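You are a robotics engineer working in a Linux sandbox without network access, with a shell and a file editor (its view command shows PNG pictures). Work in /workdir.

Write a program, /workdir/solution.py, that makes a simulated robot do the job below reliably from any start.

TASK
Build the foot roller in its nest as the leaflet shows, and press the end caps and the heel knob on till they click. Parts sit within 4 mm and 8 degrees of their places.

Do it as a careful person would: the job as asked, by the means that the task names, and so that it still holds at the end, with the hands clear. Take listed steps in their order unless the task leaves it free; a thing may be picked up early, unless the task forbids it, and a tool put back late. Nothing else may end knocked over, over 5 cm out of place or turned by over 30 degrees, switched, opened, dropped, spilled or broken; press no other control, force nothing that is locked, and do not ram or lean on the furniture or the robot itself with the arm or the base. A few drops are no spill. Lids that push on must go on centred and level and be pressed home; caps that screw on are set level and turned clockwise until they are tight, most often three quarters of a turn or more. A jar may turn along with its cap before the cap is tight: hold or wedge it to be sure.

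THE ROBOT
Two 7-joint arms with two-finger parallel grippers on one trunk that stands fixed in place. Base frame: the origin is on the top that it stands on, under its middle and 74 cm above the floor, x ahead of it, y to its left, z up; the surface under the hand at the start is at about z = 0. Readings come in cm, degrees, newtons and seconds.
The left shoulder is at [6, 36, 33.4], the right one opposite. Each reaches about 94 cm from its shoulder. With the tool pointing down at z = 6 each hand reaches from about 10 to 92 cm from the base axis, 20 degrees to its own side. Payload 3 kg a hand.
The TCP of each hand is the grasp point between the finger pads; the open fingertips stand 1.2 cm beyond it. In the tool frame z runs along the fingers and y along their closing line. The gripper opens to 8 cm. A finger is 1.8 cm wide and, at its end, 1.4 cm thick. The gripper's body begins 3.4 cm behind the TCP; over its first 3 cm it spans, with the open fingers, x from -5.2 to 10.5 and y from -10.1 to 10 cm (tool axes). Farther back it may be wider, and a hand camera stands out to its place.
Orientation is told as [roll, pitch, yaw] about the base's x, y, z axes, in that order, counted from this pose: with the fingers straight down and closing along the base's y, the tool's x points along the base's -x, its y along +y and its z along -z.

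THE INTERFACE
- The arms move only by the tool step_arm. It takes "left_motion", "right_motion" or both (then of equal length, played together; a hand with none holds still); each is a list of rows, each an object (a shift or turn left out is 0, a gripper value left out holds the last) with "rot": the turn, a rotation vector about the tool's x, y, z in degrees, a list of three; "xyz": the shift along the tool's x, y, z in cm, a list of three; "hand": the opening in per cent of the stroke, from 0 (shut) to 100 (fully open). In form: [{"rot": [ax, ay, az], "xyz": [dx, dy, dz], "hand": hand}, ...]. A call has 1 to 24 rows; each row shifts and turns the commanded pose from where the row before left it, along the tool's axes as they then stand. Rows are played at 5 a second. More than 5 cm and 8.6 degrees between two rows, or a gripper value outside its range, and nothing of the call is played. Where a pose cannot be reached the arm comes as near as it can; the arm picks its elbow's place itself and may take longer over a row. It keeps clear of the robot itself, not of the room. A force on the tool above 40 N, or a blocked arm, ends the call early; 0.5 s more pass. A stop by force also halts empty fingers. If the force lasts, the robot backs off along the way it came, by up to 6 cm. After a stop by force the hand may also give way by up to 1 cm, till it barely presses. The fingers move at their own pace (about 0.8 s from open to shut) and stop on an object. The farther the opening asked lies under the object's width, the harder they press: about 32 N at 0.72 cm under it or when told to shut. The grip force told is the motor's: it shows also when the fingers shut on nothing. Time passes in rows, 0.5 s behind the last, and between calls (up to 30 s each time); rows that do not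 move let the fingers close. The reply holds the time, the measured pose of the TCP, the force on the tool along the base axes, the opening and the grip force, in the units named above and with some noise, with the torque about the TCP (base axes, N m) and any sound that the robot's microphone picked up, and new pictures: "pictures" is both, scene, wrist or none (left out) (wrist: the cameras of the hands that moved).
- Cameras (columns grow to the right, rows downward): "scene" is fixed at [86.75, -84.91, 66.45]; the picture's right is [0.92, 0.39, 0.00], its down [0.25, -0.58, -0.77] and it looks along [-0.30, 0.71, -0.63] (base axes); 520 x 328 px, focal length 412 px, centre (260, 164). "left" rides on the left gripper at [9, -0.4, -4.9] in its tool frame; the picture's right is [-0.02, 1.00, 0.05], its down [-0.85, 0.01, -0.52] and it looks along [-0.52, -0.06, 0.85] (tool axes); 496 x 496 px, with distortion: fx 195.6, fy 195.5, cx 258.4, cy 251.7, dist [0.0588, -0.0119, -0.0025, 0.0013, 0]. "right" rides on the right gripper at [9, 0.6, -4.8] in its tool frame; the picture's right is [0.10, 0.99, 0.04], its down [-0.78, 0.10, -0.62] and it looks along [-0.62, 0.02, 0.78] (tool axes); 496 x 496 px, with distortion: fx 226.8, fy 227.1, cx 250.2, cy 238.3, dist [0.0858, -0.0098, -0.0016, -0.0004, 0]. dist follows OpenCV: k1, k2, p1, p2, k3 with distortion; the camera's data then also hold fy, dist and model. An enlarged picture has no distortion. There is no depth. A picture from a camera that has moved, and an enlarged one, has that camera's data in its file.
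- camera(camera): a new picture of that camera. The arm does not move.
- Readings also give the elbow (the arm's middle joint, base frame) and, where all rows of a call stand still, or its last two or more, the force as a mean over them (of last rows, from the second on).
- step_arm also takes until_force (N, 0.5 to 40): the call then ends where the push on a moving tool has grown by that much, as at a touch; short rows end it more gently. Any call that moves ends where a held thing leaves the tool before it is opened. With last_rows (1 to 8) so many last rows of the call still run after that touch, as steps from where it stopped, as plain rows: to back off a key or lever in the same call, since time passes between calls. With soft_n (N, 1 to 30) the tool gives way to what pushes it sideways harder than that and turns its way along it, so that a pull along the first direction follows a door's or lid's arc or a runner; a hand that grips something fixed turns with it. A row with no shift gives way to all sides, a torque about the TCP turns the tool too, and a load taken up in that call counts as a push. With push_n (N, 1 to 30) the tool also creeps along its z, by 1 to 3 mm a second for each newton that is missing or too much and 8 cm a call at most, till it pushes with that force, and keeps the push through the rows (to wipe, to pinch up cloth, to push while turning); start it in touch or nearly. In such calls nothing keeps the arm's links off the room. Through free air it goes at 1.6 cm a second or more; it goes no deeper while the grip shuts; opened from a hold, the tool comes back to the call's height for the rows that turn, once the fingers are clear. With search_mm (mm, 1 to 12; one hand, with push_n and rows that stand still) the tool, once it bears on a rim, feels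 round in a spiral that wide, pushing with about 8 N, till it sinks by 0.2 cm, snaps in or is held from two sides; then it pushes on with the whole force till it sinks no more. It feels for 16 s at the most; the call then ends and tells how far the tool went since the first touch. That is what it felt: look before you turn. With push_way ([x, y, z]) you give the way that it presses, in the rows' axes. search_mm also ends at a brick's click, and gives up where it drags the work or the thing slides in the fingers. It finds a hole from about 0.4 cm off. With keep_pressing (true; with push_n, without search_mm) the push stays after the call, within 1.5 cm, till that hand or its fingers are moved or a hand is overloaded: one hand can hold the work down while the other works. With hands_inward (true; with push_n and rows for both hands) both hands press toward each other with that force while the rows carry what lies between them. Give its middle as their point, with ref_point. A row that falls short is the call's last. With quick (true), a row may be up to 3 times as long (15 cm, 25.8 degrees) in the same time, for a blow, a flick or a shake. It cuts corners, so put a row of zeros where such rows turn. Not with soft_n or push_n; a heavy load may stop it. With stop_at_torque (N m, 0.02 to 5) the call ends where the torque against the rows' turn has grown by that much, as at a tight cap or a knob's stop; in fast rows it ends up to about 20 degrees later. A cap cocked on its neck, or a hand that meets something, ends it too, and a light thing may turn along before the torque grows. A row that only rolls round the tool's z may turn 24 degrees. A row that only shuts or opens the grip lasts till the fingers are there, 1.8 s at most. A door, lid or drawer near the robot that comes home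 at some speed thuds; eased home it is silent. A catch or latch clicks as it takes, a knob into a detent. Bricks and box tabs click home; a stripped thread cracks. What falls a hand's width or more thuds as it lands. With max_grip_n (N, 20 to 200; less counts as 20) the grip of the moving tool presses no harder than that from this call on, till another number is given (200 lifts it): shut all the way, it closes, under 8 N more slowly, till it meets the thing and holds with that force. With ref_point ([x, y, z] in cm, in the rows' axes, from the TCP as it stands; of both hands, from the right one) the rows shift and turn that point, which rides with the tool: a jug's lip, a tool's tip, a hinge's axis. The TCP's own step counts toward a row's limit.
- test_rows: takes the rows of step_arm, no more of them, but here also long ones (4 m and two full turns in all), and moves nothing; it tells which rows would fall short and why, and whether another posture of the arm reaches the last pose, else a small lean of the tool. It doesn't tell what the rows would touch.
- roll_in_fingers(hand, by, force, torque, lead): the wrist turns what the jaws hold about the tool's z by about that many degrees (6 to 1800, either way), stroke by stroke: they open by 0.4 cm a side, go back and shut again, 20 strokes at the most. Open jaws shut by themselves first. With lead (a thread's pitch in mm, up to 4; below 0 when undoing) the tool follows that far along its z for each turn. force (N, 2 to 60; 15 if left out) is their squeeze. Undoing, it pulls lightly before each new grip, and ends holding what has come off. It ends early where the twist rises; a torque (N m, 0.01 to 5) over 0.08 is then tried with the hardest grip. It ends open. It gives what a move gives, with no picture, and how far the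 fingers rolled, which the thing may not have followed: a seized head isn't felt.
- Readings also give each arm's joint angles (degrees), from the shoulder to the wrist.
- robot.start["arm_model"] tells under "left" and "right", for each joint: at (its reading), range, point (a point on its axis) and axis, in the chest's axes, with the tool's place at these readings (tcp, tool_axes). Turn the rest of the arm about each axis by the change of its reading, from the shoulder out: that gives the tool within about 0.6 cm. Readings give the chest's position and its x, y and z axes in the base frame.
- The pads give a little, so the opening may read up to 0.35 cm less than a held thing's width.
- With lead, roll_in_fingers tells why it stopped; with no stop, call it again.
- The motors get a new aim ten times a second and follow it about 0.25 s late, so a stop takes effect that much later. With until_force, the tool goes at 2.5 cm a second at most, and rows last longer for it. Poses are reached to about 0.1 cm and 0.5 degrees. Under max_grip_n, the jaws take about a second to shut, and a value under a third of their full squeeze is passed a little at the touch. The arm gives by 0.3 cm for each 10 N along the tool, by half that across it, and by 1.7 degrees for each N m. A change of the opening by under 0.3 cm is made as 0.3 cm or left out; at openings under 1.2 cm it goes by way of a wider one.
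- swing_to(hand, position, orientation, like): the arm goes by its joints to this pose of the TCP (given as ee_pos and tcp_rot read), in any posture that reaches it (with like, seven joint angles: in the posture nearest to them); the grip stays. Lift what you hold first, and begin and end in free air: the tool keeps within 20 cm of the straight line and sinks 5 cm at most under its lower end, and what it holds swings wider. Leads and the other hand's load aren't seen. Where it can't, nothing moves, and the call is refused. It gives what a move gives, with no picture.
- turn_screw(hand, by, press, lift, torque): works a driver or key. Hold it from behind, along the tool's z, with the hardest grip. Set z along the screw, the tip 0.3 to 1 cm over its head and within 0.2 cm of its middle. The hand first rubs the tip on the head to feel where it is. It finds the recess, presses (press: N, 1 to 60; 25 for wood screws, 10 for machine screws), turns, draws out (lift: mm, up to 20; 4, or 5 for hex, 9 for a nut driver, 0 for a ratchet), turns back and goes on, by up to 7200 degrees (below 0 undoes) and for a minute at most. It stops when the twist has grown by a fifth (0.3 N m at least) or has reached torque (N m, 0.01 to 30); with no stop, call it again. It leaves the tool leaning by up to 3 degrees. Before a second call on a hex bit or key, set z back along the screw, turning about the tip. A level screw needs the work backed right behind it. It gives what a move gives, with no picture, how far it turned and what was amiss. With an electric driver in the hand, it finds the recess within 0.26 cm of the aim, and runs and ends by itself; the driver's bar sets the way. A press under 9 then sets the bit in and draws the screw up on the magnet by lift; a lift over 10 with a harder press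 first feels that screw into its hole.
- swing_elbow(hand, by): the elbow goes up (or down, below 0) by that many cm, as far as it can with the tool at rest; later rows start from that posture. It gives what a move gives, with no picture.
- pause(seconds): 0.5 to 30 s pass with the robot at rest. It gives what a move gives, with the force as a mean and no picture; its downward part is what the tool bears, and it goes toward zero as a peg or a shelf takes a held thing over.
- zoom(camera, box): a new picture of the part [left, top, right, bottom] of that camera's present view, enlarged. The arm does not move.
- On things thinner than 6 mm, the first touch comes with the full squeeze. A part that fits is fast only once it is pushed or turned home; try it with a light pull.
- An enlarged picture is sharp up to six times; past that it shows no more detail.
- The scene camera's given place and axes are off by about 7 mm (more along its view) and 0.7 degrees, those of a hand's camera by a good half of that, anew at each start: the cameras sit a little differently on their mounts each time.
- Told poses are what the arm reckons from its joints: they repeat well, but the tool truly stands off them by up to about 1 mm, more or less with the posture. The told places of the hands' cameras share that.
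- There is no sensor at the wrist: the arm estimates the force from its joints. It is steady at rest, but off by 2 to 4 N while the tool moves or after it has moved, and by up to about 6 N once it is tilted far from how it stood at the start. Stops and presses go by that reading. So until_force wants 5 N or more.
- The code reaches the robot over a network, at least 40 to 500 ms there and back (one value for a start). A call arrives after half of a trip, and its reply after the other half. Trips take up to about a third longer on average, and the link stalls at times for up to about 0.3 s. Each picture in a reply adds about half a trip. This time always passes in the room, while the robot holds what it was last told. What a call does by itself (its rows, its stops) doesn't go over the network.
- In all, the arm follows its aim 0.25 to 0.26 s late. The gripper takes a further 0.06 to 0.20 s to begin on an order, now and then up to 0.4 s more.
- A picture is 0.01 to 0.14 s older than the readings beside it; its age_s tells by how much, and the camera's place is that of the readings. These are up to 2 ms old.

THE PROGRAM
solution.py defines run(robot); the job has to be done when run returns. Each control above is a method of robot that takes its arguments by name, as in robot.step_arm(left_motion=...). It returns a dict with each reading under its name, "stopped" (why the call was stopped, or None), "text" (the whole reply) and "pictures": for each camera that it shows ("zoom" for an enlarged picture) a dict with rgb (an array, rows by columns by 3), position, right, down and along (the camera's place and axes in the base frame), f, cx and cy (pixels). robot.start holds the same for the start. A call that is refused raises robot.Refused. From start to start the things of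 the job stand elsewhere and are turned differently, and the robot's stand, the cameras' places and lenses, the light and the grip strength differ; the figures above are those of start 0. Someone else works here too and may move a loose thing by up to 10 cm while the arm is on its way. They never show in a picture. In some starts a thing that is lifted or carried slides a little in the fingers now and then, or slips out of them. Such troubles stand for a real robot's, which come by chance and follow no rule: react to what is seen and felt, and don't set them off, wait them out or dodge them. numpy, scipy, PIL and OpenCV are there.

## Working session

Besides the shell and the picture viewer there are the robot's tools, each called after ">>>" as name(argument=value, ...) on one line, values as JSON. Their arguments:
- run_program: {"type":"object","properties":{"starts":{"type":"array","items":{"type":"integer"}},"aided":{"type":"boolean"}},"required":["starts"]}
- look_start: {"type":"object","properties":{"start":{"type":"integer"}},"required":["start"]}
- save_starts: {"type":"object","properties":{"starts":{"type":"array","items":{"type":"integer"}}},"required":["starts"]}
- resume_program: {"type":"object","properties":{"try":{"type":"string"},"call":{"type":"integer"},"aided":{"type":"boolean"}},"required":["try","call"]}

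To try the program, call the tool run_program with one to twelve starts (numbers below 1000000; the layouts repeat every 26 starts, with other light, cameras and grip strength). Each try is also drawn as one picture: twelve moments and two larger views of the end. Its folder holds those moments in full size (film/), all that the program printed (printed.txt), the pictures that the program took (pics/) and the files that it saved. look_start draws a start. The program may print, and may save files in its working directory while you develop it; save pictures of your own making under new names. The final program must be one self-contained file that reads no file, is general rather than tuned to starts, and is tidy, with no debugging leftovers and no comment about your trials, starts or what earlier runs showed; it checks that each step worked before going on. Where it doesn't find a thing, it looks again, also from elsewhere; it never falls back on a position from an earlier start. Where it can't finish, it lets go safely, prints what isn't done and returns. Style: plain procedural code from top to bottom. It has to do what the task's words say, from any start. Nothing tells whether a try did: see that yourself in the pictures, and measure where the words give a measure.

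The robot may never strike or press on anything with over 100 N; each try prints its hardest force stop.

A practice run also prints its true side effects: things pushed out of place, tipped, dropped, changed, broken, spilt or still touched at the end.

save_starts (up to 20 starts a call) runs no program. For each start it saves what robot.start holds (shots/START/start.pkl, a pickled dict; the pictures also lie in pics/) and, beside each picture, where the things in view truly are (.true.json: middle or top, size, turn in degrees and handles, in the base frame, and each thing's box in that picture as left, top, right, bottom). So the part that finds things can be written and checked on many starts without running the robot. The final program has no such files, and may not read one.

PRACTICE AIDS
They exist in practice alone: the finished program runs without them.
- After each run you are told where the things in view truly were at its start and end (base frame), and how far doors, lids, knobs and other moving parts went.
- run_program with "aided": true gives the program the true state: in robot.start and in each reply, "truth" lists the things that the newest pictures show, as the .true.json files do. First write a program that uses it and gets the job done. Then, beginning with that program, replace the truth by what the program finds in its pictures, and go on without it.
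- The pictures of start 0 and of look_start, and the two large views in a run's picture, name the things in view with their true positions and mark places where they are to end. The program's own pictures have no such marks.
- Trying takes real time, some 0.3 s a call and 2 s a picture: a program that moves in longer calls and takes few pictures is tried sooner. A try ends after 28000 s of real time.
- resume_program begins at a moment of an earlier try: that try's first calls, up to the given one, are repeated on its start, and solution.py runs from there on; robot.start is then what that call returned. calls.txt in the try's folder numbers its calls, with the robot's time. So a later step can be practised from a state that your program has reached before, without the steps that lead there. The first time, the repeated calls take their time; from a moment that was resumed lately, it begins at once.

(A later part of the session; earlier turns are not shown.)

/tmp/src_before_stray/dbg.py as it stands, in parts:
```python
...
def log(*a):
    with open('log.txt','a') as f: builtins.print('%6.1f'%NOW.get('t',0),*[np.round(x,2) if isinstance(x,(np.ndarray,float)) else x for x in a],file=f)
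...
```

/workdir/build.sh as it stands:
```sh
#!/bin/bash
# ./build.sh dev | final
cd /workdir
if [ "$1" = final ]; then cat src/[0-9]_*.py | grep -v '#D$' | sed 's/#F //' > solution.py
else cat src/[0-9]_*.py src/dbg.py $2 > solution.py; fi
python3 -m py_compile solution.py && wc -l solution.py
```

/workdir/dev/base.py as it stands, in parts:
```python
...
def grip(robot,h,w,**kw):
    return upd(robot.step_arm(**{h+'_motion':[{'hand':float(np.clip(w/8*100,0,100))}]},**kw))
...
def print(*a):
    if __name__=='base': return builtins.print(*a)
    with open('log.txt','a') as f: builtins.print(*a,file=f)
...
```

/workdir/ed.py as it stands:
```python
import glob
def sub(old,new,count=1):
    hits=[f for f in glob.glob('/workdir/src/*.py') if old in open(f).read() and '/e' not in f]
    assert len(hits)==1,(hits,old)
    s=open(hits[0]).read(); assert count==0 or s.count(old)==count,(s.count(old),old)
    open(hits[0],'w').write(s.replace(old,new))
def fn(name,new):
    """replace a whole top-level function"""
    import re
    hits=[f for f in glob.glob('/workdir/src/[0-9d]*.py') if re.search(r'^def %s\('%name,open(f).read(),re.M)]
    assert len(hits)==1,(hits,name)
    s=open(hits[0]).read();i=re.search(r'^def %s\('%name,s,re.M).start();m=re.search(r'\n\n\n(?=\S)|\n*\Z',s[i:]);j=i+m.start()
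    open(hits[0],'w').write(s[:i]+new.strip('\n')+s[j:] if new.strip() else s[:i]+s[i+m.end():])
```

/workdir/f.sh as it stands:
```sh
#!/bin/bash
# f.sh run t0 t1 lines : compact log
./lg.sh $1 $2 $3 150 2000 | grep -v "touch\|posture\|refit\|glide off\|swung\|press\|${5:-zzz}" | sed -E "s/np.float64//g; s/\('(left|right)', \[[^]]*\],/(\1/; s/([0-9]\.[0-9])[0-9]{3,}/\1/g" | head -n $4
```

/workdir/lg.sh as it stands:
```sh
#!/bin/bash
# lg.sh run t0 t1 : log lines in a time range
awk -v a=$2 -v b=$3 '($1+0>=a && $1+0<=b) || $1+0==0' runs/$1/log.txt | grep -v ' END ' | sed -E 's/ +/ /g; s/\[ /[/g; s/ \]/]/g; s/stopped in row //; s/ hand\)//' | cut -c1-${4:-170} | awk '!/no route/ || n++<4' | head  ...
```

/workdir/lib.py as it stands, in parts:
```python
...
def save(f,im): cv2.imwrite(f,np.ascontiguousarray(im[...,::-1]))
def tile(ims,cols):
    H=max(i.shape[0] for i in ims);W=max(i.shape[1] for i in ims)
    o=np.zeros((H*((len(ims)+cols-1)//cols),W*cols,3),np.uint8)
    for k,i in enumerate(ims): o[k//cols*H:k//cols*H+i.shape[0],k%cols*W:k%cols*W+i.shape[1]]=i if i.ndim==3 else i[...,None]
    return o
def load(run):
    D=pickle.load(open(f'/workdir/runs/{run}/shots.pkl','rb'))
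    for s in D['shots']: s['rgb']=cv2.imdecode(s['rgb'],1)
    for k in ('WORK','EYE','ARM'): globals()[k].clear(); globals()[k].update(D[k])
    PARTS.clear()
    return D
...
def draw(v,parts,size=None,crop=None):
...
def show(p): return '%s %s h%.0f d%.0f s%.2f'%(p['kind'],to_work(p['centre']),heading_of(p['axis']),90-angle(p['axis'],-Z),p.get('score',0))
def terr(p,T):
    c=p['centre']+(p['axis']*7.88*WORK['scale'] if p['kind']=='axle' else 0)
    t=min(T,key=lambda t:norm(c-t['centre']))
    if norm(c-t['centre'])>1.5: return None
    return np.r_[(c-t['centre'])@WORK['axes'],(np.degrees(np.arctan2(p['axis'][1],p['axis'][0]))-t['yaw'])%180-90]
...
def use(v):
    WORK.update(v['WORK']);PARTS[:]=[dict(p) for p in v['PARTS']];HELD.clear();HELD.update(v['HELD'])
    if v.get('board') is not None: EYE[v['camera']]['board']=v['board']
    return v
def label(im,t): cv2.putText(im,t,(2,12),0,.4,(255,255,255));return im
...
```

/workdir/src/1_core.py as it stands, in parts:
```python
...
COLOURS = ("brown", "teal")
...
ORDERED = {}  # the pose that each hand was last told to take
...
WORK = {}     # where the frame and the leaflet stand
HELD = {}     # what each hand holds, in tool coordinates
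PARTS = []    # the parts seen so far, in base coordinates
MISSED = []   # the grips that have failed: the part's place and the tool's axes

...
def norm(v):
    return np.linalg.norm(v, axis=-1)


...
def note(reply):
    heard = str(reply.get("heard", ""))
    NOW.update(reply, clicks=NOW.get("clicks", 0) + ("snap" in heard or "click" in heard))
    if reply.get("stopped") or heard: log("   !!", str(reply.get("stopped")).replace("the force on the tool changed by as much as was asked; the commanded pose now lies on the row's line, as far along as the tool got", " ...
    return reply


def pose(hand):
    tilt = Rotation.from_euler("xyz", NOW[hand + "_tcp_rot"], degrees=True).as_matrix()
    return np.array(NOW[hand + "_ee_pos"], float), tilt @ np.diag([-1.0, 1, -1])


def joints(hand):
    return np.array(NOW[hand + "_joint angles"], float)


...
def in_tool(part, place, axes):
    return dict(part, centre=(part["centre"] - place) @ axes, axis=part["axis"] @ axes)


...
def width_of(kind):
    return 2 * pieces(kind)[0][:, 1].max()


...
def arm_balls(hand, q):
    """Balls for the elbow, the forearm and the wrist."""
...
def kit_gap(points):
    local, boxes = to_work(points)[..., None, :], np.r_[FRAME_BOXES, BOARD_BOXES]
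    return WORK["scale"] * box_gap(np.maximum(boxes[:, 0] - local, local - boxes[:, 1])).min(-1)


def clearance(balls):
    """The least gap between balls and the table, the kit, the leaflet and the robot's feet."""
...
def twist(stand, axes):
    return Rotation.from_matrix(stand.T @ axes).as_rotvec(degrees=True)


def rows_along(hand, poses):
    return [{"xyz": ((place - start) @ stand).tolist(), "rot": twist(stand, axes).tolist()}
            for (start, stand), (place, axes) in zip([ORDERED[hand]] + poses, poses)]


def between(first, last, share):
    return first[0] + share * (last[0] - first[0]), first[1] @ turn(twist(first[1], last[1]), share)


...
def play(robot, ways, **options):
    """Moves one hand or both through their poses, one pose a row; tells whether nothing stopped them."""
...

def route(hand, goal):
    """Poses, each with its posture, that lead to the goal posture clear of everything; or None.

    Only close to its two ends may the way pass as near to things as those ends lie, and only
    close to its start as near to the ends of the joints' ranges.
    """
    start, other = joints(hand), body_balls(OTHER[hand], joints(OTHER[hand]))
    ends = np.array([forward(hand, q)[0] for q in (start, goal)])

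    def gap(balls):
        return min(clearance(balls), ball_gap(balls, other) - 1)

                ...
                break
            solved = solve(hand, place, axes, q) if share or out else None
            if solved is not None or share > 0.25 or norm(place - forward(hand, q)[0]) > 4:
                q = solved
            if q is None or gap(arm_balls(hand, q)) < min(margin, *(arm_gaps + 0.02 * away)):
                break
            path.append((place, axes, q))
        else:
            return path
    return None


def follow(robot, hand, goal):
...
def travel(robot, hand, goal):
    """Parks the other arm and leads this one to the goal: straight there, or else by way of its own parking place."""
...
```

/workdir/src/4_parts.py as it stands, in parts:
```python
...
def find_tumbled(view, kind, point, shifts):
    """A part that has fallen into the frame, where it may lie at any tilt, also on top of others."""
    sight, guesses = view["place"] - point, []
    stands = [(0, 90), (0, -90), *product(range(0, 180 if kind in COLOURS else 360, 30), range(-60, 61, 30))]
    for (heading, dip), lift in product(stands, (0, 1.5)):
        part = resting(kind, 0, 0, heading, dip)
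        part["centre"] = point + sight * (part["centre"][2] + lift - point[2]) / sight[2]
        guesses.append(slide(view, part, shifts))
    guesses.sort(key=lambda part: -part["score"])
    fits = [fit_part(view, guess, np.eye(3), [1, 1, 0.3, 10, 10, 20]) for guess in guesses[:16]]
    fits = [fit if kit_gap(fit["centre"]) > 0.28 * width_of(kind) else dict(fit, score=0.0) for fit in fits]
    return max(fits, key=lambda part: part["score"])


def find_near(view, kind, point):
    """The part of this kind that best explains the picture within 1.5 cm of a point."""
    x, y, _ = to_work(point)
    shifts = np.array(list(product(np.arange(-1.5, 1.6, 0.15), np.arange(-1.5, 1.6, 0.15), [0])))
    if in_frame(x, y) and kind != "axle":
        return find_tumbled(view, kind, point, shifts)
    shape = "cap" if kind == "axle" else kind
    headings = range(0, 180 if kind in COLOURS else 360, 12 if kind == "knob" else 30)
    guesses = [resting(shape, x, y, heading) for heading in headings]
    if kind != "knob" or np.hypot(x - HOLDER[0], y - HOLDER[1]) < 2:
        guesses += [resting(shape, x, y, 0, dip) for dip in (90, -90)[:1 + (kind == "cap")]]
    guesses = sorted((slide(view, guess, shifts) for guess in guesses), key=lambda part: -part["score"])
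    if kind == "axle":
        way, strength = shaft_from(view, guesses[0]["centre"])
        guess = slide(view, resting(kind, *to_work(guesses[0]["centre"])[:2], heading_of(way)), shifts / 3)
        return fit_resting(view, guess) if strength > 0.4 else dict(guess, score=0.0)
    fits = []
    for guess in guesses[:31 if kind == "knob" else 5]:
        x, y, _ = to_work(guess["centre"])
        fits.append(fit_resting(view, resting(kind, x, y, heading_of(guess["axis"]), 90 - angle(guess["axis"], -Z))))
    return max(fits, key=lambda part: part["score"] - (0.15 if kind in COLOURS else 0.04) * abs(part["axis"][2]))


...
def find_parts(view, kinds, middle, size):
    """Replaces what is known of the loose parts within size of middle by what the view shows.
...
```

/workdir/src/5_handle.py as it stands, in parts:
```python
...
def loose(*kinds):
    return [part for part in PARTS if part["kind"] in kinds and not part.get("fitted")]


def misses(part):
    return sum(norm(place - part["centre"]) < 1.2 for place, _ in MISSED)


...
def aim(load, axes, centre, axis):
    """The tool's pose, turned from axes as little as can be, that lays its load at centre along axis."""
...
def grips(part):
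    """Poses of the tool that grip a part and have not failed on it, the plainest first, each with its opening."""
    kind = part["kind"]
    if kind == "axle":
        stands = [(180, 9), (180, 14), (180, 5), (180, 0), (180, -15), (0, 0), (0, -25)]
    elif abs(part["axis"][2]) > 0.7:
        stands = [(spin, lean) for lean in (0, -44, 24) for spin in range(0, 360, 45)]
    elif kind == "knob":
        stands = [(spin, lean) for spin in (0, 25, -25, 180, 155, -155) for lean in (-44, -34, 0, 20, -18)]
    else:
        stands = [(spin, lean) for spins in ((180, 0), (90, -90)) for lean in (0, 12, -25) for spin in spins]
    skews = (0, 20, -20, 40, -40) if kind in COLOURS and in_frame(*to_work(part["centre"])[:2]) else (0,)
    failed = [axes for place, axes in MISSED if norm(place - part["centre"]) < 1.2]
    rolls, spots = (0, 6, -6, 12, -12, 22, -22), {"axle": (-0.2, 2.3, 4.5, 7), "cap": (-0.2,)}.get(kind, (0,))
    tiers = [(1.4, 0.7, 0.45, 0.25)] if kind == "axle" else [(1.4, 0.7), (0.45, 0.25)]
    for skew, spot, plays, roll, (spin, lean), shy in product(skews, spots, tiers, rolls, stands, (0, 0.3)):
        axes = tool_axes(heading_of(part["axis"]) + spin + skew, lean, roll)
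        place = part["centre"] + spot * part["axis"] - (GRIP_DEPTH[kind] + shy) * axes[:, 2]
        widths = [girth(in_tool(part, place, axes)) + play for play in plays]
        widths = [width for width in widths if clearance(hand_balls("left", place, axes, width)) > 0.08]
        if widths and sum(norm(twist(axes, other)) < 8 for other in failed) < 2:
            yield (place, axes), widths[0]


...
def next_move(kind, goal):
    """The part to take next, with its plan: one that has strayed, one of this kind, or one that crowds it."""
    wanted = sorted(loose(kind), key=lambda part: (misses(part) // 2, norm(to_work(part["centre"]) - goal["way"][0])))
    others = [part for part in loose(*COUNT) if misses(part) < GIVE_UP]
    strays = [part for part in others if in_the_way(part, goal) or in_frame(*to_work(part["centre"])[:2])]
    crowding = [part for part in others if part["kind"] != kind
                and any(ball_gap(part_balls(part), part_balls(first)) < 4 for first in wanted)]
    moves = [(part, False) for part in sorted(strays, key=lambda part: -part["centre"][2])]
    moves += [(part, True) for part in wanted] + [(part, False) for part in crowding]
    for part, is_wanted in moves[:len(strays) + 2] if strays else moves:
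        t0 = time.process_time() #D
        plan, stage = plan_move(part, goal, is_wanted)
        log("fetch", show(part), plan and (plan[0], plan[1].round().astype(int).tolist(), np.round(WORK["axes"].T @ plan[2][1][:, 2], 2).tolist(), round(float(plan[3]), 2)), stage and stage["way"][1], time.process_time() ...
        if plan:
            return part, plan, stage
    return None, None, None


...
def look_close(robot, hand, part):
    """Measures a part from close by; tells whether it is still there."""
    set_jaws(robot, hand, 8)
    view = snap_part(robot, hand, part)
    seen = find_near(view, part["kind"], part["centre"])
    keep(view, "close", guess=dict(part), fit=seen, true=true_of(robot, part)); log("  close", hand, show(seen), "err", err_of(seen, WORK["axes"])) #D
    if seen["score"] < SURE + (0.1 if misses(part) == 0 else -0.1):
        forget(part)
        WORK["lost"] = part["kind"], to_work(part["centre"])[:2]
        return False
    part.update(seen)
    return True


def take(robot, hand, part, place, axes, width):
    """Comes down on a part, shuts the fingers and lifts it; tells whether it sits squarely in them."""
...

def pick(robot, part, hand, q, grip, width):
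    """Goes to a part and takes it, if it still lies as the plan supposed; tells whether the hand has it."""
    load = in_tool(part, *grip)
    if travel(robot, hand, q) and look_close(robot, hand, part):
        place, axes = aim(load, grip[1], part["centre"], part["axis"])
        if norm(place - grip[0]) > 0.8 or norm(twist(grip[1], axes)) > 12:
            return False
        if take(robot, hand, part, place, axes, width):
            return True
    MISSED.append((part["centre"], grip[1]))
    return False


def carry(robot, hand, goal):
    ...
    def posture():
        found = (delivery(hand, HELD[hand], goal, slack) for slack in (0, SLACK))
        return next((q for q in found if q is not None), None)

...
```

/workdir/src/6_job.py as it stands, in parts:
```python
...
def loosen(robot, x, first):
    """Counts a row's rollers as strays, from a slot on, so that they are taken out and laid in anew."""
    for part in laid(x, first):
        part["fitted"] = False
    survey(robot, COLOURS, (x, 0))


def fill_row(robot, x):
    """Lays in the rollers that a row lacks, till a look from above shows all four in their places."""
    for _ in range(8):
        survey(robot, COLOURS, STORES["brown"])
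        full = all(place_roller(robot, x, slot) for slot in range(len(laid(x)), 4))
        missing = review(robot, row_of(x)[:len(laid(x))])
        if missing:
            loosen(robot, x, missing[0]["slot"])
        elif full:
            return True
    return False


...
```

```bash
cd /workdir && ./odd.sh 036_start63 036_start59 036_start87 036_start92; grep -h cpu runs/036*/log.txt
```

```text
== 036_start63 snaps 4 grips 23 closes 25 lowered 12 pushed 3 surveys 12 F 31.5
1845.1 inspect knob 0.85 [-0.22 0.01 0.14] [11.1 -0.4 -18.1] guess err None 3.36
== 036_start59 snaps 4 grips 24 closes 26 lowered 12 pushed 3 surveys 12 F 38.2
672.1 posture left [79. 29. -5. 123. -55. 20. 102.] [94. 31. -20. 125. -40. 15. 92.] [-0.05 0.08 -0.02] 0.01
674.1 would fall short left [94. 31. -20. 125. -40. 15. 92.] [75. 30. 0. 119. 0. 31. -54.] row 4, 5, 6, 7, 8, 9, 10, 11, 12 (row 4: the arm would meet
1828.9 inspect knob 0.91 [-0.16 0.01 0.2 ] [10.2 1.8 -9.9] guess err None 3.49
1834.5 inspect knob 0.94 [-0.02 0.02 0.15] [7.3 -0.3 -11.9] guess err None 3.49
== 036_start87 snaps 4 grips 24 closes 39 lowered 13 pushed 3 surveys 46 F 42.8
502.8 would fall short left [32. -28. 12. 158. 5. 50. 54.] [72. 44. 0. 93. 0. 43. 112.] row 16, 17 (row 16: the arm would meet the other arm; short by
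514.6 would fall short left [25. -29. 21. 158. 6. 51. 54.] [72. 44. 0. 93. 0. 43. 112.] row 16, 17 (row 16: the arm would meet the other arm; short by
514.6 would fall short left [25. -29. 21. 158. 6. 51. 54.] [72. 44. 0. 93. 0. 43. 112.] row 18 (row 18: the arm would meet the other arm; short by 1.1
527.5 would fall short left [25. -29. 20. 158. 6. 51. 54.] [72. 44. 0. 93. 0. 43. 112.] row 16, 17 (row 16: the arm would meet the other arm; short by
573.4 posture left [76. 27. 0. 125. 0. 29. 103.] [98. 28. -20. 125. 20. 30. 89.] [-0.02 0.05 0.01] -1.52
601.7 would fall short left [36. 33. 7. 112. -8. 36. -98.] [75. 35. 0. 110. 0. 36. 17.] row 19 (row 19: the arm would meet the robot's body; short by 
618.3 would fall short left [18. -24. 24. 152. 9. 52. 0.] [75. 35. 0. 110. 0. 36. 17.] row 15, 16 (row 15: the arm would meet the robot's body; short 
618.3 would fall short left [18. -24. 24. 152. 9. 52. 0.] [75. 35. 0. 110. 0. 36. 17.] row 17 (row 17: the arm would meet the robot's body; short by 1
630.0 would fall short left [19. -24. 24. 152. 7. 52. 3.] [75. 35. 0. 110. 0. 36. 17.] row 15, 16 (row 15: the arm would meet the robot's body; short 
647.9 !! stopped in row 5 (left hand): the held thing left the tool; the commanded pose is now the measured one
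649.5 !! stopped in row 5 (left hand): the held thing left the tool; the commanded pose is now the measured one
649.5 LOST left brown [-13.89 -33.08 6.34]
895.2 would fall short left [24. -19. 21. 150. 9. 49. -91.] [75. 35. 0. 110. 0. 36. -164.] row 23 (row 23: the arm would meet the robot's body; short 
909.0 would fall short left [23. -19. 22. 149. 8. 49. -91.] [75. 35. 0. 110. 0. 36. -164.] row 23 (row 23: the arm would meet the robot's body; short 
909.0 would fall short left [23. -19. 22. 149. 8. 49. -91.] [75. 35. 0. 110. 0. 36. -164.] row 23 (row 23: the arm would meet the robot's body; short 
923.5 would fall short left [23. -19. 22. 150. 9. 49. -91.] [75. 35. 0. 110. 0. 36. -164.] row 23 (row 23: the arm would meet the robot's body; short 
940.0 !! stopped in row 6 (left hand): the held thing left the tool; the commanded pose is now the measured one
941.5 !! stopped in row 6 (left hand): the held thing left the tool; the commanded pose is now the measured one
941.5 LOST left brown [4.53 -25. 7.89]
1089.7 swung right [-97. -42. -60. 163. -37. 85. -117.] [-134. -25. -20. 165. -17. 73. -137.]
1093.2 no route right [-134. -25. -20. 165. -17. 74. -137.] [60. -8. -0. 160. 43. 51. -193.]
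1127.9 no route right [23. -10. 37. 159. 49. 55. -197.] [125. -2. -0. 151. -28. 60. 107.]
1163.4 no route right [-88. -29. 11. 150. 7. 58. -50.] [125. -2. -0. 151. -28. 60. 107.]
1213.8 would fall short right [-86. -55. -14. 157. -18. 74. -124.] [154. -25. -4. 167. -30. 54. -41.] row 10, 11, 12, 13, 14, 15, 16, 17 (row 10: the 
== 036_start92 snaps 4 grips 19 closes 19 lowered 12 pushed 3 surveys 12 F 31.2
572.9 inspect teal 0.81 [-0.01 0. -0.35] [0.1 0. -2. ] guess err [-0.09 -0.04 0.19 9.5 90. ] 3.22
2021.8 cpu 180.08
1972.0 cpu 180.07
2751.7 cpu 682.42
1346.2 cpu 96.03
```

View /workdir/runs/036_start87/film.png

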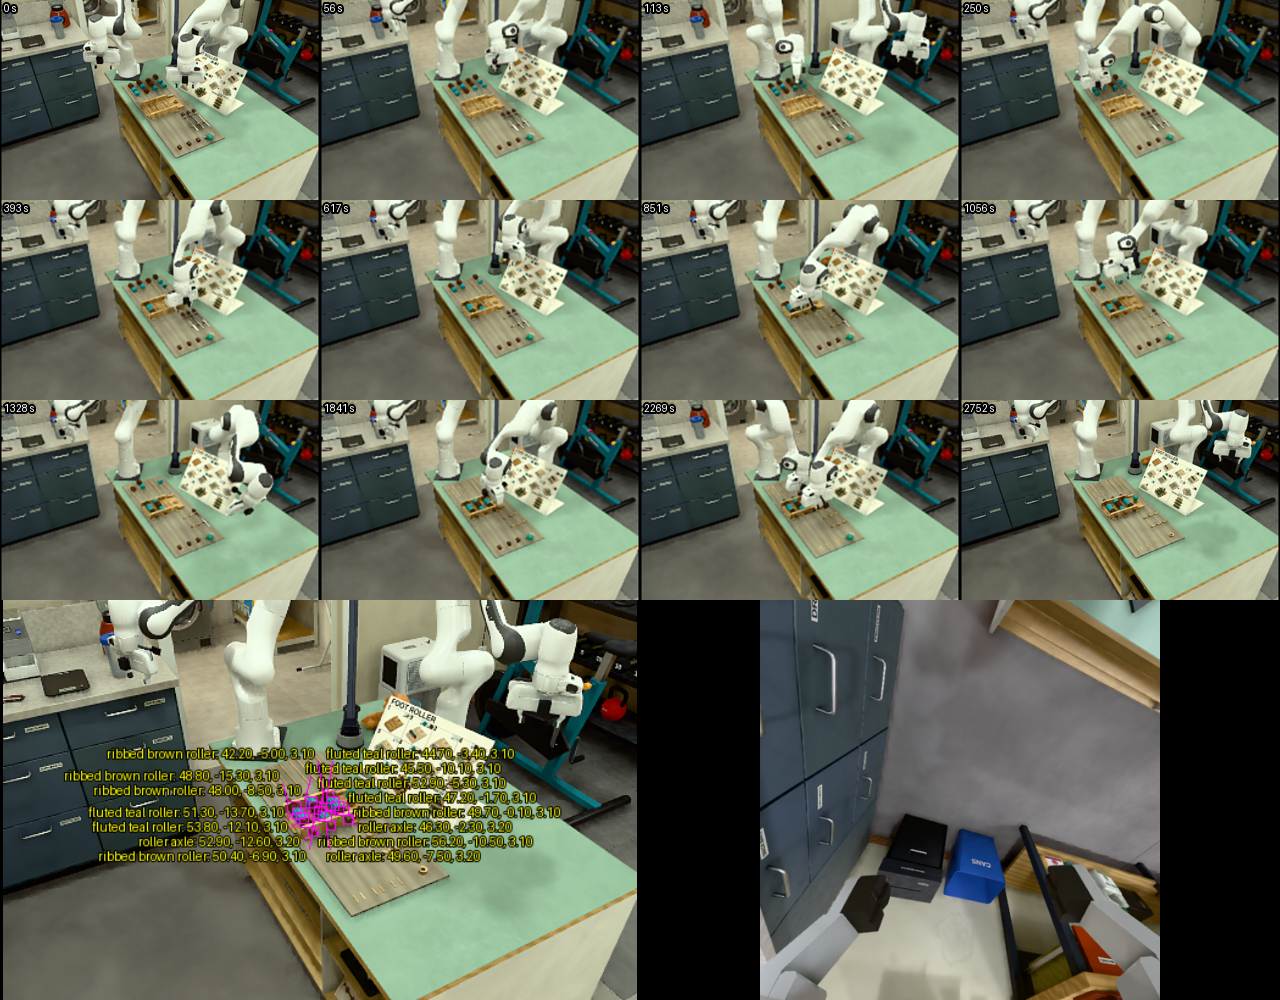

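```bash
cd /workdir && ./f.sh 036_start87 480 1130 75 "let go\|lowered\|inspect\|grip" | cut -c1-130; echo ...; ./f.sh 036_start87 1130 1900 45 "let go\|lowered\|inspect\|grip\|no route\|would" | cut -c1-130
```

```text
 481.3 fetch brown [6.25 -30.13 1.7] h97 d-1 s0.62 (left [0.0, 0.0, -1.0], 4.87) None 0.88
 502.8 would fall short left [32. -28. 12. 158. 5. 50. 54.] [72. 44. 0. 93. 0. 43. 112.] row 16, 17 (row 16: the arm would meet th
 514.6 would fall short left [25. -29. 21. 158. 6. 51. 54.] [72. 44. 0. 93. 0. 43. 112.] row 16, 17 (row 16: the arm would meet th
 514.6 fetch brown [6.25 -30.13 1.7] h97 d-1 s0.62 (left [0.0, 0.0, -1.0], 4.87) None 0.89
 514.6 would fall short left [25. -29. 21. 158. 6. 51. 54.] [72. 44. 0. 93. 0. 43. 112.] row 18 (row 18: the arm would meet the ot
 527.5 would fall short left [25. -29. 20. 158. 6. 51. 54.] [72. 44. 0. 93. 0. 43. 112.] row 16, 17 (row 16: the arm would meet th
 527.5 fetch brown [-7.29 -30.55 1.46] h168 d89 s0.71 (left [-0.08, -0.4, -0.91], 4.91) [2. 15. 2.29] 24.2
 562.0 close left brown [-7.22 -30.58 1.71] h84 d-1 s0.82 err [-0.03 -0. -0.05 -1.37 90.]
 562.0 fetch brown [-7.22 -30.58 1.71] h84 d-1 s0.82 (left [0.0, 0.0, -1.0], 4.87) None 0.8
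 574.2 close left brown [-7.24 -30.57 1.72] h85 d0 s0.90 err [-0.05 0.01 -0.04 -0.47 90.]
 601.7 fetch brown [-0.5 -31.65 1.71] h-1 d-1 s0.48 (left [0.0, 0.0, -1.0], 4.87) None 0.79
 601.7 would fall short left [36. 33. 7. 112. -8. 36. -98.] [75. 35. 0. 110. 0. 36. 17.] row 19 (row 19: the arm would meet the ro
 618.3 would fall short left [18. -24. 24. 152. 9. 52. 0.] [75. 35. 0. 110. 0. 36. 17.] row 15, 16 (row 15: the arm would meet the
 618.3 fetch brown [-0.5 -31.65 1.71] h-1 d-1 s0.48 (left [0.0, 0.0, -1.0], 4.87) None 0.78
 618.3 would fall short left [18. -24. 24. 152. 9. 52. 0.] [75. 35. 0. 110. 0. 36. 17.] row 17 (row 17: the arm would meet the rob
 630.0 would fall short left [19. -24. 24. 152. 7. 52. 3.] [75. 35. 0. 110. 0. 36. 17.] row 15, 16 (row 15: the arm would meet the
 630.0 fetch brown [-13.94 -32.96 1.7] h81 d-0 s0.58 (left [-0.03, -0.21, -0.98], 4.87) None 0.9
 639.7 close left brown [-13.88 -33.05 1.72] h84 d-0 s0.93 err [-0. -0.12 -0.03 -0.75 90.]
 647.9 !! 5 (left: the held thing left the tool; the commanded pose is now the measured one 
 649.5 !! 5 (left: the held thing left the tool; the commanded pose is now the measured one 
 649.5 LOST left brown [-13.89 -33.08 6.34]
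 677.2 survey right ('brown',) ((-13.8), (-33.0)) [('brown', 3)]
 677.2 fetch brown [-13.92 -32.94 1.72] h88 d-0 s0.82 (left [-0.01, -0.21, -0.98], 4.87) None 0.88
 704.8 close left brown [-13.9 -33.25 1.71] h87 d-0 s0.91 err [0.05 -0.02 -0.04 -0.69 90.]
 738.1 closed up [-0.02 -0.03 0.02] [-1.87 -2.72 0.]
 740.5 fetch teal [6.31 -24.71 1.71] h90 d-0 s0.93 (left [0.0, 0.0, -1.0], 4.78) None 0.79
 752.1 close left teal [6.33 -24.7 1.69] h89 d0 s0.84 err [-0.05 0. -0.11 -1.26 90.]
 788.7 review left []
 798.0 survey left ('axle', 'knob', 'cap') (-8, 21) [('axle', 2), ('knob', 1), ('cap', 3)]
 798.0 fetch axle [-13.42 12.82 1.24] h91 d0 s0.77 (left [-0.0, 0.16, -0.99], 2.59) None 1.57
 813.3 close left axle [-13.38 12.77 1.29] h90 d-1 s0.72 err [-0.02 -0.06 0.06 -0.15 90.]
 832.9 tip 0 [-0.09 -0. -0.04] 0.59 err [-0.01 -0. -0.02 1.32 90.]
 846.6 pushed [0. 0. 0.] [0.04 8.15 2.98] [-4.38 7.44 -3.8]
 873.5 survey right ('brown', 'teal') (-4, -25) [('brown', 2), ('teal', 2)]
 873.5 fetch brown [-0.52 -31.49 1.74] h-2 d-1 s0.51 (left [0.0, 0.0, -1.0], 4.17) None 0.84
 895.2 would fall short left [24. -19. 21. 150. 9. 49. -91.] [75. 35. 0. 110. 0. 36. -164.] row 23 (row 23: the arm would meet the
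 909.0 would fall short left [23. -19. 22. 149. 8. 49. -91.] [75. 35. 0. 110. 0. 36. -164.] row 23 (row 23: the arm would meet the
 909.0 fetch brown [-0.52 -31.49 1.74] h-2 d-1 s0.51 (left [0.0, 0.0, -1.0], 4.17) None 0.84
 909.0 would fall short left [23. -19. 22. 149. 8. 49. -91.] [75. 35. 0. 110. 0. 36. -164.] row 23 (row 23: the arm would meet the
 923.5 would fall short left [23. -19. 22. 150. 9. 49. -91.] [75. 35. 0. 110. 0. 36. -164.] row 23 (row 23: the arm would meet the
 923.5 fetch brown [6.43 -30.3 1.71] h97 d-1 s0.68 (left [0.0, 0.0, -1.0], 4.87) None 0.97
 929.8 close left brown [6.41 -30.36 1.73] h95 d-0 s0.89 err [0.05 -0.08 -0.06 -0.52 90.]
 940.0 !! 6 (left: the held thing left the tool; the commanded pose is now the measured one 
 941.5 !! 6 (left: the held thing left the tool; the commanded pose is now the measured one 
 941.5 LOST left brown [4.53 -25. 7.89]
 963.6 survey right ('brown',) ((4.5), (-24.9)) [('brown', 2)]
 974.9 survey right ('brown',) ((4.5), (-24.9)) [('brown', 2)]
 986.5 survey right ('brown',) (-4, -18) [('brown', 1)]
1000.9 survey right ('brown',) (-4, -18) [('brown', 2)]
1012.2 survey right ('brown',) (-4, -36) [('brown', 2)]
1022.3 survey right ('brown',) (-4, -36) [('brown', 2)]
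1044.1 survey left ('brown',) (-4, 0) [('brown', 2)]
1065.3 survey left ('brown',) (-4, 0) [('brown', 2)]
1089.7 survey right ('brown',) (-4, -54) [('brown', 2)]
1093.2 survey right ('brown',) (-4, -54) [('brown', 2)]
1093.2 no route right [-134. -25. -20. 165. -17. 74. -137.] [60. -8. -0. 160. 43. 51. -193.]
1127.9 survey right ('brown',) (-26, -36) [('brown', 2)]
1127.9 no route right [23. -10. 37. 159. 49. 55. -197.] [125. -2. -0. 151. -28. 60. 107.]
...
1193.8 survey left ('brown',) (-26, -36) [('brown', 2)]
1268.3 survey left ('brown',) (-4, 18) [('brown', 2)]
1283.1 survey left ('brown',) (-4, 18) [('brown', 2)]
1295.6 survey left ('brown',) (-4, 36) [('brown', 2)]
1306.4 survey left ('brown',) (-4, 36) [('brown', 2)]
1317.4 survey left ('brown',) (-26, 36) [('brown', 2)]
1327.5 survey left ('brown',) (-26, 36) [('brown', 2)]
1337.9 survey left ('brown',) (-4, 54) [('brown', 2)]
1348.1 survey left ('brown',) (-4, 54) [('brown', 2)]
1357.9 survey left ('brown',) (-26, 54) [('brown', 2)]
1367.7 survey left ('brown',) (-26, 54) [('brown', 2)]
1367.7 fetch brown [6.43 -26.16 1.73] h90 d-1 s0.73 (left [0.0, 0.0, -1.0], 4.87) None 0.78
1380.2 close left brown [6.37 -26.12 1.72] h91 d-0 s0.88 err [0.01 -0.03 0.03 0.2 90.]
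1411.7 fetch teal [-0.32 -25.7 1.7] h89 d-0 s0.86 (left [0.0, 0.0, -1.0], 4.78) None 0.79
1422.5 close left teal [-0.34 -25.63 1.68] h87 d0 s0.81 err [-0.02 0.07 -0.11 -0.28 90.]
1451.3 fetch teal [-13.91 -25.81 1.69] h94 d0 s0.89 (left [0.0, 0.0, -1.0], 4.78) None 0.77
1462.4 close left teal [-13.88 -25.7 1.68] h93 d0 s0.80 err [-0.02 0.12 -0.1 -2.59 90.]
1498.7 closed up [0.02 -0.09 -0.16] [-2.84 -4.47 0.5]
1524.3 survey right ('brown',) (-4, -25) [('brown', 1)]
1537.0 survey right ('brown',) (-4, -25) [('brown', 1)]
1549.5 survey right ('brown',) (-4, -18) [('brown', 1)]
1564.8 survey right ('brown',) (-4, -18) [('brown', 1)]
1578.9 survey right ('brown',) (-4, -36) [('brown', 1)]
1591.0 survey right ('brown',) (-4, -36) [('brown', 1)]
1599.8 survey right ('brown',) (-26, -36) [('brown', 1)]
1666.9 survey left ('brown',) (-26, -36) [('brown', 1)]
1680.5 survey left ('brown',) (-4, 0) [('brown', 1)]
1702.1 survey left ('brown',) (-4, 0) [('brown', 2)]
1702.1 fetch brown [-3.38 4. 4.28] h-4 d-10 s0.46 None None 3.59
1702.1 fetch brown [-3.38 4. 4.28] h-4 d-10 s0.46 None None 10.67
1702.1 fetch brown [-0.27 -31.48 1.72] h91 d0 s0.61 (left [0.0, 0.0, -1.0], 4.87) None 0.88
1733.9 close left brown [-0.31 -31.55 1.74] h90 d0 s0.88 err [0.02 -0.05 0.04 -0.87 90.]
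1770.0 review left []
1779.3 survey left ('axle', 'knob', 'cap') (-8, 21) [('axle', 1), ('knob', 1), ('cap', 3)]
1779.3 fetch brown [-3.41 4.03 4.25] h-4 d-10 s0.46 None None 3.53
1779.3 fetch axle [-17.26 12.79 1.24] h91 d0 s0.74 (left [-0.0, 0.16, -0.99], 3.54) None 1.58
1798.2 close left axle [-17.21 12.77 1.27] h91 d-0 s0.68 err [0.03 -0.04 0.02 0.01 90.]
1818.2 tip 0 [-0.06 0. 0.02] 0.6 err [-0.01 -0.02 0.01 1.39 90.]
1832.2 pushed [0. 0. 0.] [-6.05 8.16 2.92] [-4.08 6.63 -4.4]
1846.7 review left []
1856.1 survey left ('knob', 'cap') (-4, 39) [('knob', 1), ('cap', 3)]
1856.1 fetch brown [-3.38 4.08 4.26] h-5 d-10 s0.46 None None 3.52
1856.1 fetch cap [6.04 35.45 1.08] h-89 d-0 s0.93 (left [-0.0, 0.42, -0.91], 3.54) [2. 15. 1.19] 4.33
1869.7 close left cap [6.1 35.46 1.1] h-90 d0 s0.98 err [-0.04 0.06 0.01 0.06 90.]
1895.5 fetch brown [-3.38 4.08 4.26] h-5 d-10 s0.46 None None 3.52
```

```bash
cd /workdir && cat > dev/t_brown.py <<'EOF'
exec(open('lib.py').read())
from multiprocessing import Pool
import os
def one(r):
    D=load(r);out=[];ims=[];S=[]
    v=[v for v in D['shots'] if v['tag']=='survey' and 'teal' in v['kinds']][0]
    use(v);PARTS.clear();t0=time.process_time();find_parts(v,v['kinds'],v['middle'],(18,14));s=''
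    for p in PARTS:
        e=terr(p,D['truth'])
        if e is None or abs(e[:3]).max()>.6 or abs(e[3])>12 or abs(p['axis'][2])>.5:
            s+=' [%s %s]'%(show(p),None if e is None else e.round(1));ims.append(label(draw(v,[p],150,(p['centre'],4)),r[-2:]))
        elif p['kind']=='brown': S.append(p['score'])
    return '%s %db %dt min %.2f %.0fs%s'%(r,len(loose('brown')),len(loose('teal')),min(S),time.process_time()-t0,s),ims
R=Pool(2).map(one,sys.argv[1:])
for o,_ in R: print(o)
I=[i for _,I in R for i in I][:32]
if I: save('v/a.png',tile(I,8))
EOF
for r in $(ls -d runs/02[0-9]* runs/030* runs/032* runs/036*); do [ -f $r/shots.pkl ] && grep -q " frame " $r/log.txt && grep -q "survey.*teal" $r/log.txt && basename $r; done | sort -u -t_ -k2 > dev/full.txt; cat dev/full.txt | tr '\n' ' '; python3 dev/t_brown.py $(cat dev/full.txt)
```

```text
022_start0 022_start1 022_start2 025_start27 028_start29 022_start3 027_start31 027_start32 027_start33 028_start34 027_start36 020_start4 032_start53 030_start54 030_start56 032_start59 030_start60 032_start62 030_start63 030_start64 030_start78 036_start87 024_start9 036_start92 022_start0 6b 6t min 0.58 2s [brown [ -7.27 -25.59   1.72] h-0 d1 s0.48 [ 0.1  0.1 -0.  89.5]]
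022_start1 6b 6t min 0.68 2s
022_start2 6b 6t min 0.58 2s
025_start27 6b 6t min 0.52 2s
028_start29 6b 6t min 0.73 3s [brown [ -7.01 -25.74   1.73] h1 d0 s0.65 [  0.1  -0.1  -0.  -88.4]]
022_start3 6b 6t min 0.59 3s
027_start31 5b 6t min 0.56 4s [brown [ -0.91 -25.79   1.74] h172 d-1 s0.48 [-0.3 -0.1  0.1 82.6]]
027_start32 6b 6t min 0.59 2s
027_start33 6b 6t min 0.45 3s [brown [ -7.41 -31.54   1.48] h167 d88 s0.61 [-0.1 -0.1 -0.2 77.2]] [brown [  6.42 -32.92   1.48] h65 d89 s0.58 [  0.1  -0.2  -0.2 -33.8]]
028_start34 6b 6t min 0.67 3s
027_start36 6b 6t min 0.61 2s [brown [ -7.33 -25.73   1.73] h-1 d0 s0.63 [ 0.  -0.1  0.  89.6]]
020_start4 6b 6t min 0.58 2s [brown [ -7.31 -26.36   1.72] h175 d-1 s0.56 [ 0.  -0.1 -0.1 89.5]]
032_start53 6b 6t min 0.52 2s
030_start54 6b 6t min 0.55 3s [brown [ -0.68 -25.61   1.73] h177 d0 s0.62 [ 0.   0.1 -0.1 87.5]]
030_start56 6b 6t min 0.63 3s [brown [ -7.29 -26.25   1.73] h-0 d0 s0.65 [ -0.   -0.   -0.  -86.1]]
032_start59 6b 6t min 0.47 2s [brown [-14.29 -31.45   1.72] h-1 d1 s0.49 [ -0.2  -0.6   0.  -86.6]]
030_start60 6b 6t min 0.59 3s [brown [ -1.12 -23.15   1.74] h2 d-1 s0.62 None]
032_start62 6b 6t min 0.61 2s
030_start63 6b 6t min 0.56 2s
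030_start64 6b 6t min 0.57 3s
030_start78 6b 6t min 0.64 3s
036_start87 6b 6t min 0.49 3s [brown [ -0.65 -31.57   1.74] h-1 d-1 s0.48 [-0.1 -0.1 -0.  89. ]]
024_start9 6b 6t min 0.52 3s [brown [ -0.73 -31.28   1.73] h175 d1 s0.53 [-0.2  0.2 -0.  85. ]]
036_start92 6b 6t min 0.56 2s
```

View /workdir/v/a.png

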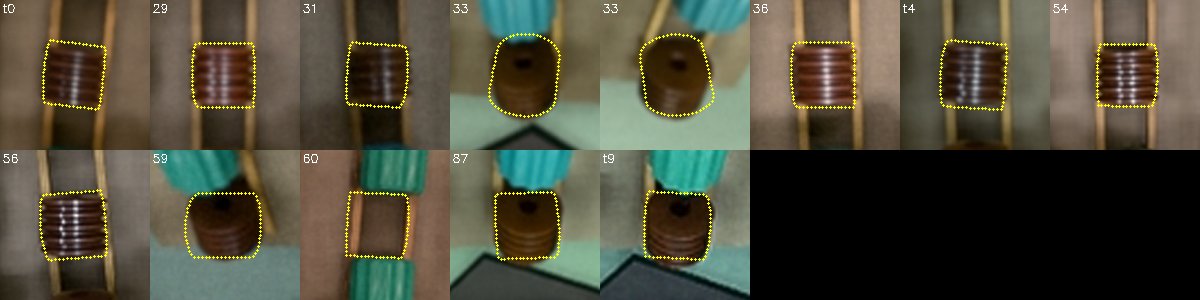

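```bash
cd /workdir && cat > /tmp/e.py <<'EOF'
from ed import *
sub('''def find_near(view, kind, point):''','''def odds(part):
    """A part's score, weighed by how likely its pose is: few stand upright, and most lie along their trays."""
    _, along, up = abs(part["axis"] @ WORK["axes"])
    return part["score"] + (0.15 * along ** 2 - 0.05 * up if part["kind"] in COLOURS else -0.04 * up)


def find_near(view, kind, point):''')
sub('''for guess in guesses), key=lambda part: -part["score"])
    if kind == "axle":''','''for guess in guesses), key=odds, reverse=True)
    if kind == "axle":''')
sub('''max(fits, key=lambda part: part["score"] - (0.15 if kind in COLOURS else 0.04) * abs(part["axis"][2]))''','''max(fits, key=odds)''')
sub('''    fits = [fit if kit_gap(fit["centre"]) > 0.28 * width_of(kind) else dict(fit, score=0.0) for fit in fits]
''','''    for fit in fits:
        fit["score"] *= 0.82 * (kit_gap(fit["centre"]) > 0.28 * width_of(kind))
''')
sub('''"""A part that has fallen into the frame, where it may lie at any tilt, also on top of others."""''','''"""A part that has fallen into the frame, where it may lie at any tilt, also on top of others.

    So free a fit finds a chance likeness more easily, and it scores less for that.
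    """''')
# routes
sub('''def route(hand, goal):
    """Poses, each with its posture, that lead to the goal posture clear of everything; or None.

    Only close to its two ends may the way pass''','''def routes(hand, goal):
    """Ways to the goal posture that keep clear of everything, the shortest first: poses, each with its posture.

    Only close to its two ends may a way pass''')
sub('''        else:
            return path
    return None
''','''        else:
            yield path
''')
fn('follow','''
def stretches(hand, path):
    """A route in rows that start and stop softly, cut into calls: the poses of each, and the posture at its end."""
    step = 1.8 if hand in HELD else 2.8
    rows = np.cumsum([0] + [max(norm(b[0] - a[0]) / step, norm(twist(a[1], b[1])) / 5, 1e-6)
                            for a, b in zip(path, path[1:])])
    even = np.linspace(0, 1, int(rows[-1]) + 3)[1:]
    stops = np.interp(even - 0.09 * np.sin(2 * np.pi * even), rows / rows[-1], range(len(path))) * (1 - 1e-9)
    for stretch in np.array_split(stops, len(stops) // 24 + 1):
        poses = [between(path[int(stop)], path[int(stop) + 1], stop % 1) for stop in stretch]
        yield poses, path[round(stretch[-1])][2]


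def follow(robot, hand, goal, replans=2):
    """Leads the tool to where a posture has it; tells whether it got there.

    Where the robot foresees that it would fall short, another route is tried. The elbow sags on
    a long way, so it is raised after each stretch.
    """
    for path in islice(routes(hand, goal), 0, 60, 3):
        for count, (poses, q) in enumerate(stretches(hand, path)):
            ORDERED[hand] = pose(hand)
            tried = robot.test_rows(**{hand + "_motion": rows_along(hand, poses)})
            if hand + " hand would fall short" in tried:
                log("   would fall short", hand, count, len(poses), joints(hand).round(), goal.round(), tried[hand + " hand would fall short"]) #D
                if count:
                    return replans > 0 and follow(robot, hand, goal, replans - 1)
                break
            if not play(robot, {hand: poses}):
                return False
            if abs(joints(hand)[2]) > abs(q[2]) + 22:
                before = joints(hand) #D
                note(robot.swing_elbow(hand=hand, by=20))
                if abs(before[2]) > 60: log("   swung", hand, before.round(), joints(hand).round()) #D
        else:
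            ORDERED[hand] = pose(hand)
            if abs(joints(hand) - goal).max() > 35 or norm(pose(hand)[0] - path[-1][0]) > 0.3 or clearance(arm_balls(hand, joints(hand))) < 2: log("   posture", hand, goal.round(), joints(hand).round(), pose(hand)[0] - poses[-1][0], clearance(arm_balls(hand, joints(hand)))) #D
            return norm(pose(hand)[0] - path[-1][0]) < 1
    log("   no route", hand, joints(hand).round(), goal.round()) #D
    return False
''')
# misses
sub('''MISSED = []   # the grips that have failed: the part's place and the tool's axes''','''MISSED = []   # the grips that have failed: the part's place, the tool's axes and how much that counts against it''')
sub('''sum(norm(place - part["centre"]) < 1.2 for place, _ in MISSED)''','''sum(weight for place, _, weight in MISSED if norm(place - part["centre"]) < 1.2)''')
sub('''failed = [axes for place, axes in MISSED''','''failed = [axes for place, axes, _ in MISSED''')
fn('pick','''
def pick(robot, part, hand, q, grip, width):
    """Goes to a part and takes it, if it still lies as the plan supposed; tells whether the hand has it."""
    load, there = in_tool(part, *grip), travel(robot, hand, q)
    if there and look_close(robot, hand, part):
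        place, axes = aim(load, grip[1], part["centre"], part["axis"])
        if norm(place - grip[0]) > 0.8 or norm(twist(grip[1], axes)) > 12:
            return False
        if take(robot, hand, part, place, axes, width):
            return True
    MISSED.append((part["centre"], grip[1], 1 if there else 0.4))
    return False
''')
sub('''(0.1 if misses(part) == 0 else -0.1)''','''(0.1 if misses(part) < 1 else -0.1)''')
sub('''        if plan:
            return part, plan, stage
    return None, None, None''','''        if plan:
            return part, plan, stage
        MISSED.append((part["centre"], np.eye(3), 0.4))
    return None, None, None''')
sub('''        if missing:
            loosen(robot, x, missing[0]["slot"])
        elif full:
            return True
''','''        if full and not missing:
            return True
        loosen(robot, x, missing[0]["slot"] if missing else 4)
''')
sub('''"""Counts a row's rollers as strays, from a slot on, so that they are taken out and laid in anew."""''','''"""Looks for strays in the frame. From a slot on, a row's rollers count as such and will be taken out."""''')
EOF
PYTHONPATH=. python3 /tmp/e.py; ./build.sh dev; grep -n "route(" src/*.py; python3 dev/t_brown.py $(cat dev/full.txt) | grep "\[\|5b"
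```

```text
1824 solution.py
027_start33 5b 6t min 0.45 4s
030_start60 6b 6t min 0.59 2s [brown [ -1.12 -23.15   1.74] h2 d-1 s0.62 None]
```

>>> run_program(starts=[87,35], aided=true)

```text
start 87: the program ran to its end; ended at 1507 s after 886 calls; force stops 0; side effects: none; picture: runs/037_start87/film.png
truly, at the start (base frame, cm): ribbed brown roller middle [26.9, -29.8, 2.1], turned -56.0 degrees; fluted teal roller middle [35.9, -24.1, 2.1], turned 120.0 degrees; fluted teal roller middle [28.4, -12.5, 2.1], turned 123.0 degrees; ribbed brown roller middle [32.1, -18.2, 2.1], turned -57.0 degrees; roller axle middle [62.0, 11.8, 1.6], turned 123.0 degrees; fluted teal roller middle [24.6, -6.6, 2.1], turned -57.0 degrees; ribbed brown roller middle [13.5, -13.8, 2.1], turned -63.0 degrees; ribbed brown roller middle [23.4, -15.7, 2.1], turned 118.0 degrees; fluted teal roller middle [31.7, -26.7, 2.1], turned -57.0 degrees; roller axle middle [59.9, 15.2, 1.6], turned 123.0 degrees; ribbed brown roller middle [19.2, -18.4, 2.1], turned 115.0 degrees; fluted teal roller middle [27.1, -21.5, 2.1], turned -60.0 degrees; fluted teal roller middle [19.6, -9.9, 2.1], turned 128.0 degrees; ribbed brown roller middle [22.1, -24.6, 2.1], turned -57.0 degrees; roller axle middle [57.7, 18.5, 1.6], turned 123.0 degrees; axle end cap middle [83.1, 6.5, 1.4], turned -57.0 degrees
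truly, at the end (base frame, cm): ribbed brown roller middle [50.7, -7.0, 3.1], turned -57.0 degrees; fluted teal roller middle [54.0, -12.1, 3.1], turned 123.0 degrees; fluted teal roller middle [51.5, -13.7, 3.1], turned -57.0 degrees; ribbed brown roller middle [56.5, -10.5, 3.1], turned 123.0 degrees; roller axle middle [53.1, -12.7, 3.2], turned -57.0 degrees; fluted teal roller middle [53.2, -5.3, 3.1], turned -57.0 degrees; ribbed brown roller middle [42.3, -5.1, 3.1], turned -57.0 degrees; ribbed brown roller middle [49.0, -15.3, 3.1], turned -57.0 degrees; fluted teal roller middle [45.7, -10.2, 3.1], turned 123.0 degrees; roller axle middle [49.7, -7.6, 3.2], turned -57.0 degrees; ribbed brown roller middle [49.8, -0.3, 3.1], turned -57.0 degrees; fluted teal roller middle [47.3, -1.9, 3.1], turned 123.0 degrees; fluted teal roller middle [44.8, -3.5, 3.1], turned -57.0 degrees; ribbed brown roller middle [48.2, -8.6, 3.1], turned -57.0 degrees; roller axle middle [46.4, -2.4, 3.2], turned -57.0 degrees; axle end cap middle [45.7, -17.5, 3.2], turned 123.0 degrees
Not done: the end cap of row 3, and all later steps

start 35: the program ran to its end; ended at 5209 s after 2616 calls; force stops 1, the hardest at 40 N; side effects: fr roller on the floor; picture: runs/037_start35/film.png
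truly, at the start (base frame, cm): ribbed brown roller middle [26.9, -29.8, 2.1], turned -56.0 degrees; fluted teal roller middle [35.9, -24.1, 2.1], turned 120.0 degrees; fluted teal roller middle [28.4, -12.5, 2.1], turned 123.0 degrees; ribbed brown roller middle [32.1, -18.2, 2.1], turned -57.0 degrees; roller axle middle [62.0, 11.8, 1.6], turned 123.0 degrees; fluted teal roller middle [24.6, -6.6, 2.1], turned -57.0 degrees; ribbed brown roller middle [13.5, -13.8, 2.1], turned -63.0 degrees; ribbed brown roller middle [23.4, -15.7, 2.1], turned 118.0 degrees; fluted teal roller middle [31.7, -26.7, 2.1], turned -57.0 degrees; roller axle middle [59.9, 15.2, 1.6], turned 123.0 degrees; ribbed brown roller middle [19.2, -18.4, 2.1], turned 115.0 degrees; fluted teal roller middle [27.1, -21.5, 2.1], turned -60.0 degrees; fluted teal roller middle [19.6, -9.9, 2.1], turned 128.0 degrees; ribbed brown roller middle [22.1, -24.6, 2.1], turned -57.0 degrees; roller axle middle [57.7, 18.5, 1.6], turned 123.0 degrees; axle end cap middle [83.1, 6.5, 1.4], turned -57.0 degrees
truly, at the end (base frame, cm): ribbed brown roller middle [50.7, -6.9, 3.1], turned 123.0 degrees; fluted teal roller middle [53.9, -12.1, 3.1], turned 123.0 degrees; ribbed brown roller middle [56.4, -10.5, 3.1], turned 123.0 degrees; roller axle middle [49.9, -7.4, 3.2], turned -57.0 degrees; fluted teal roller middle [53.2, -5.3, 3.1], turned -57.0 degrees; ribbed brown roller middle [13.5, -13.8, 2.1], turned -63.0 degrees; ribbed brown roller middle [48.9, -15.3, 3.1], turned -57.0 degrees; fluted teal roller middle [51.4, -13.7, 3.1], turned 123.0 degrees; roller axle middle [53.1, -12.6, 3.2], turned -57.0 degrees; ribbed brown roller middle [48.2, -8.5, 3.1], turned -57.0 degrees; fluted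 teal roller middle [45.7, -10.1, 3.1], turned 123.0 degrees; fluted teal roller middle [47.5, -1.7, 3.1], turned 123.0 degrees; ribbed brown roller middle [50.0, 0.0, 3.1], turned -57.0 degrees; roller axle middle [57.7, 18.5, 1.6], turned 123.0 degrees; axle end cap middle [83.1, 6.6, 1.4], turned -57.0 degrees; axle end cap middle [79.9, 11.5, 1.4], turned -51.0 degrees
Not done: the rollers of row 3, and all later steps
```

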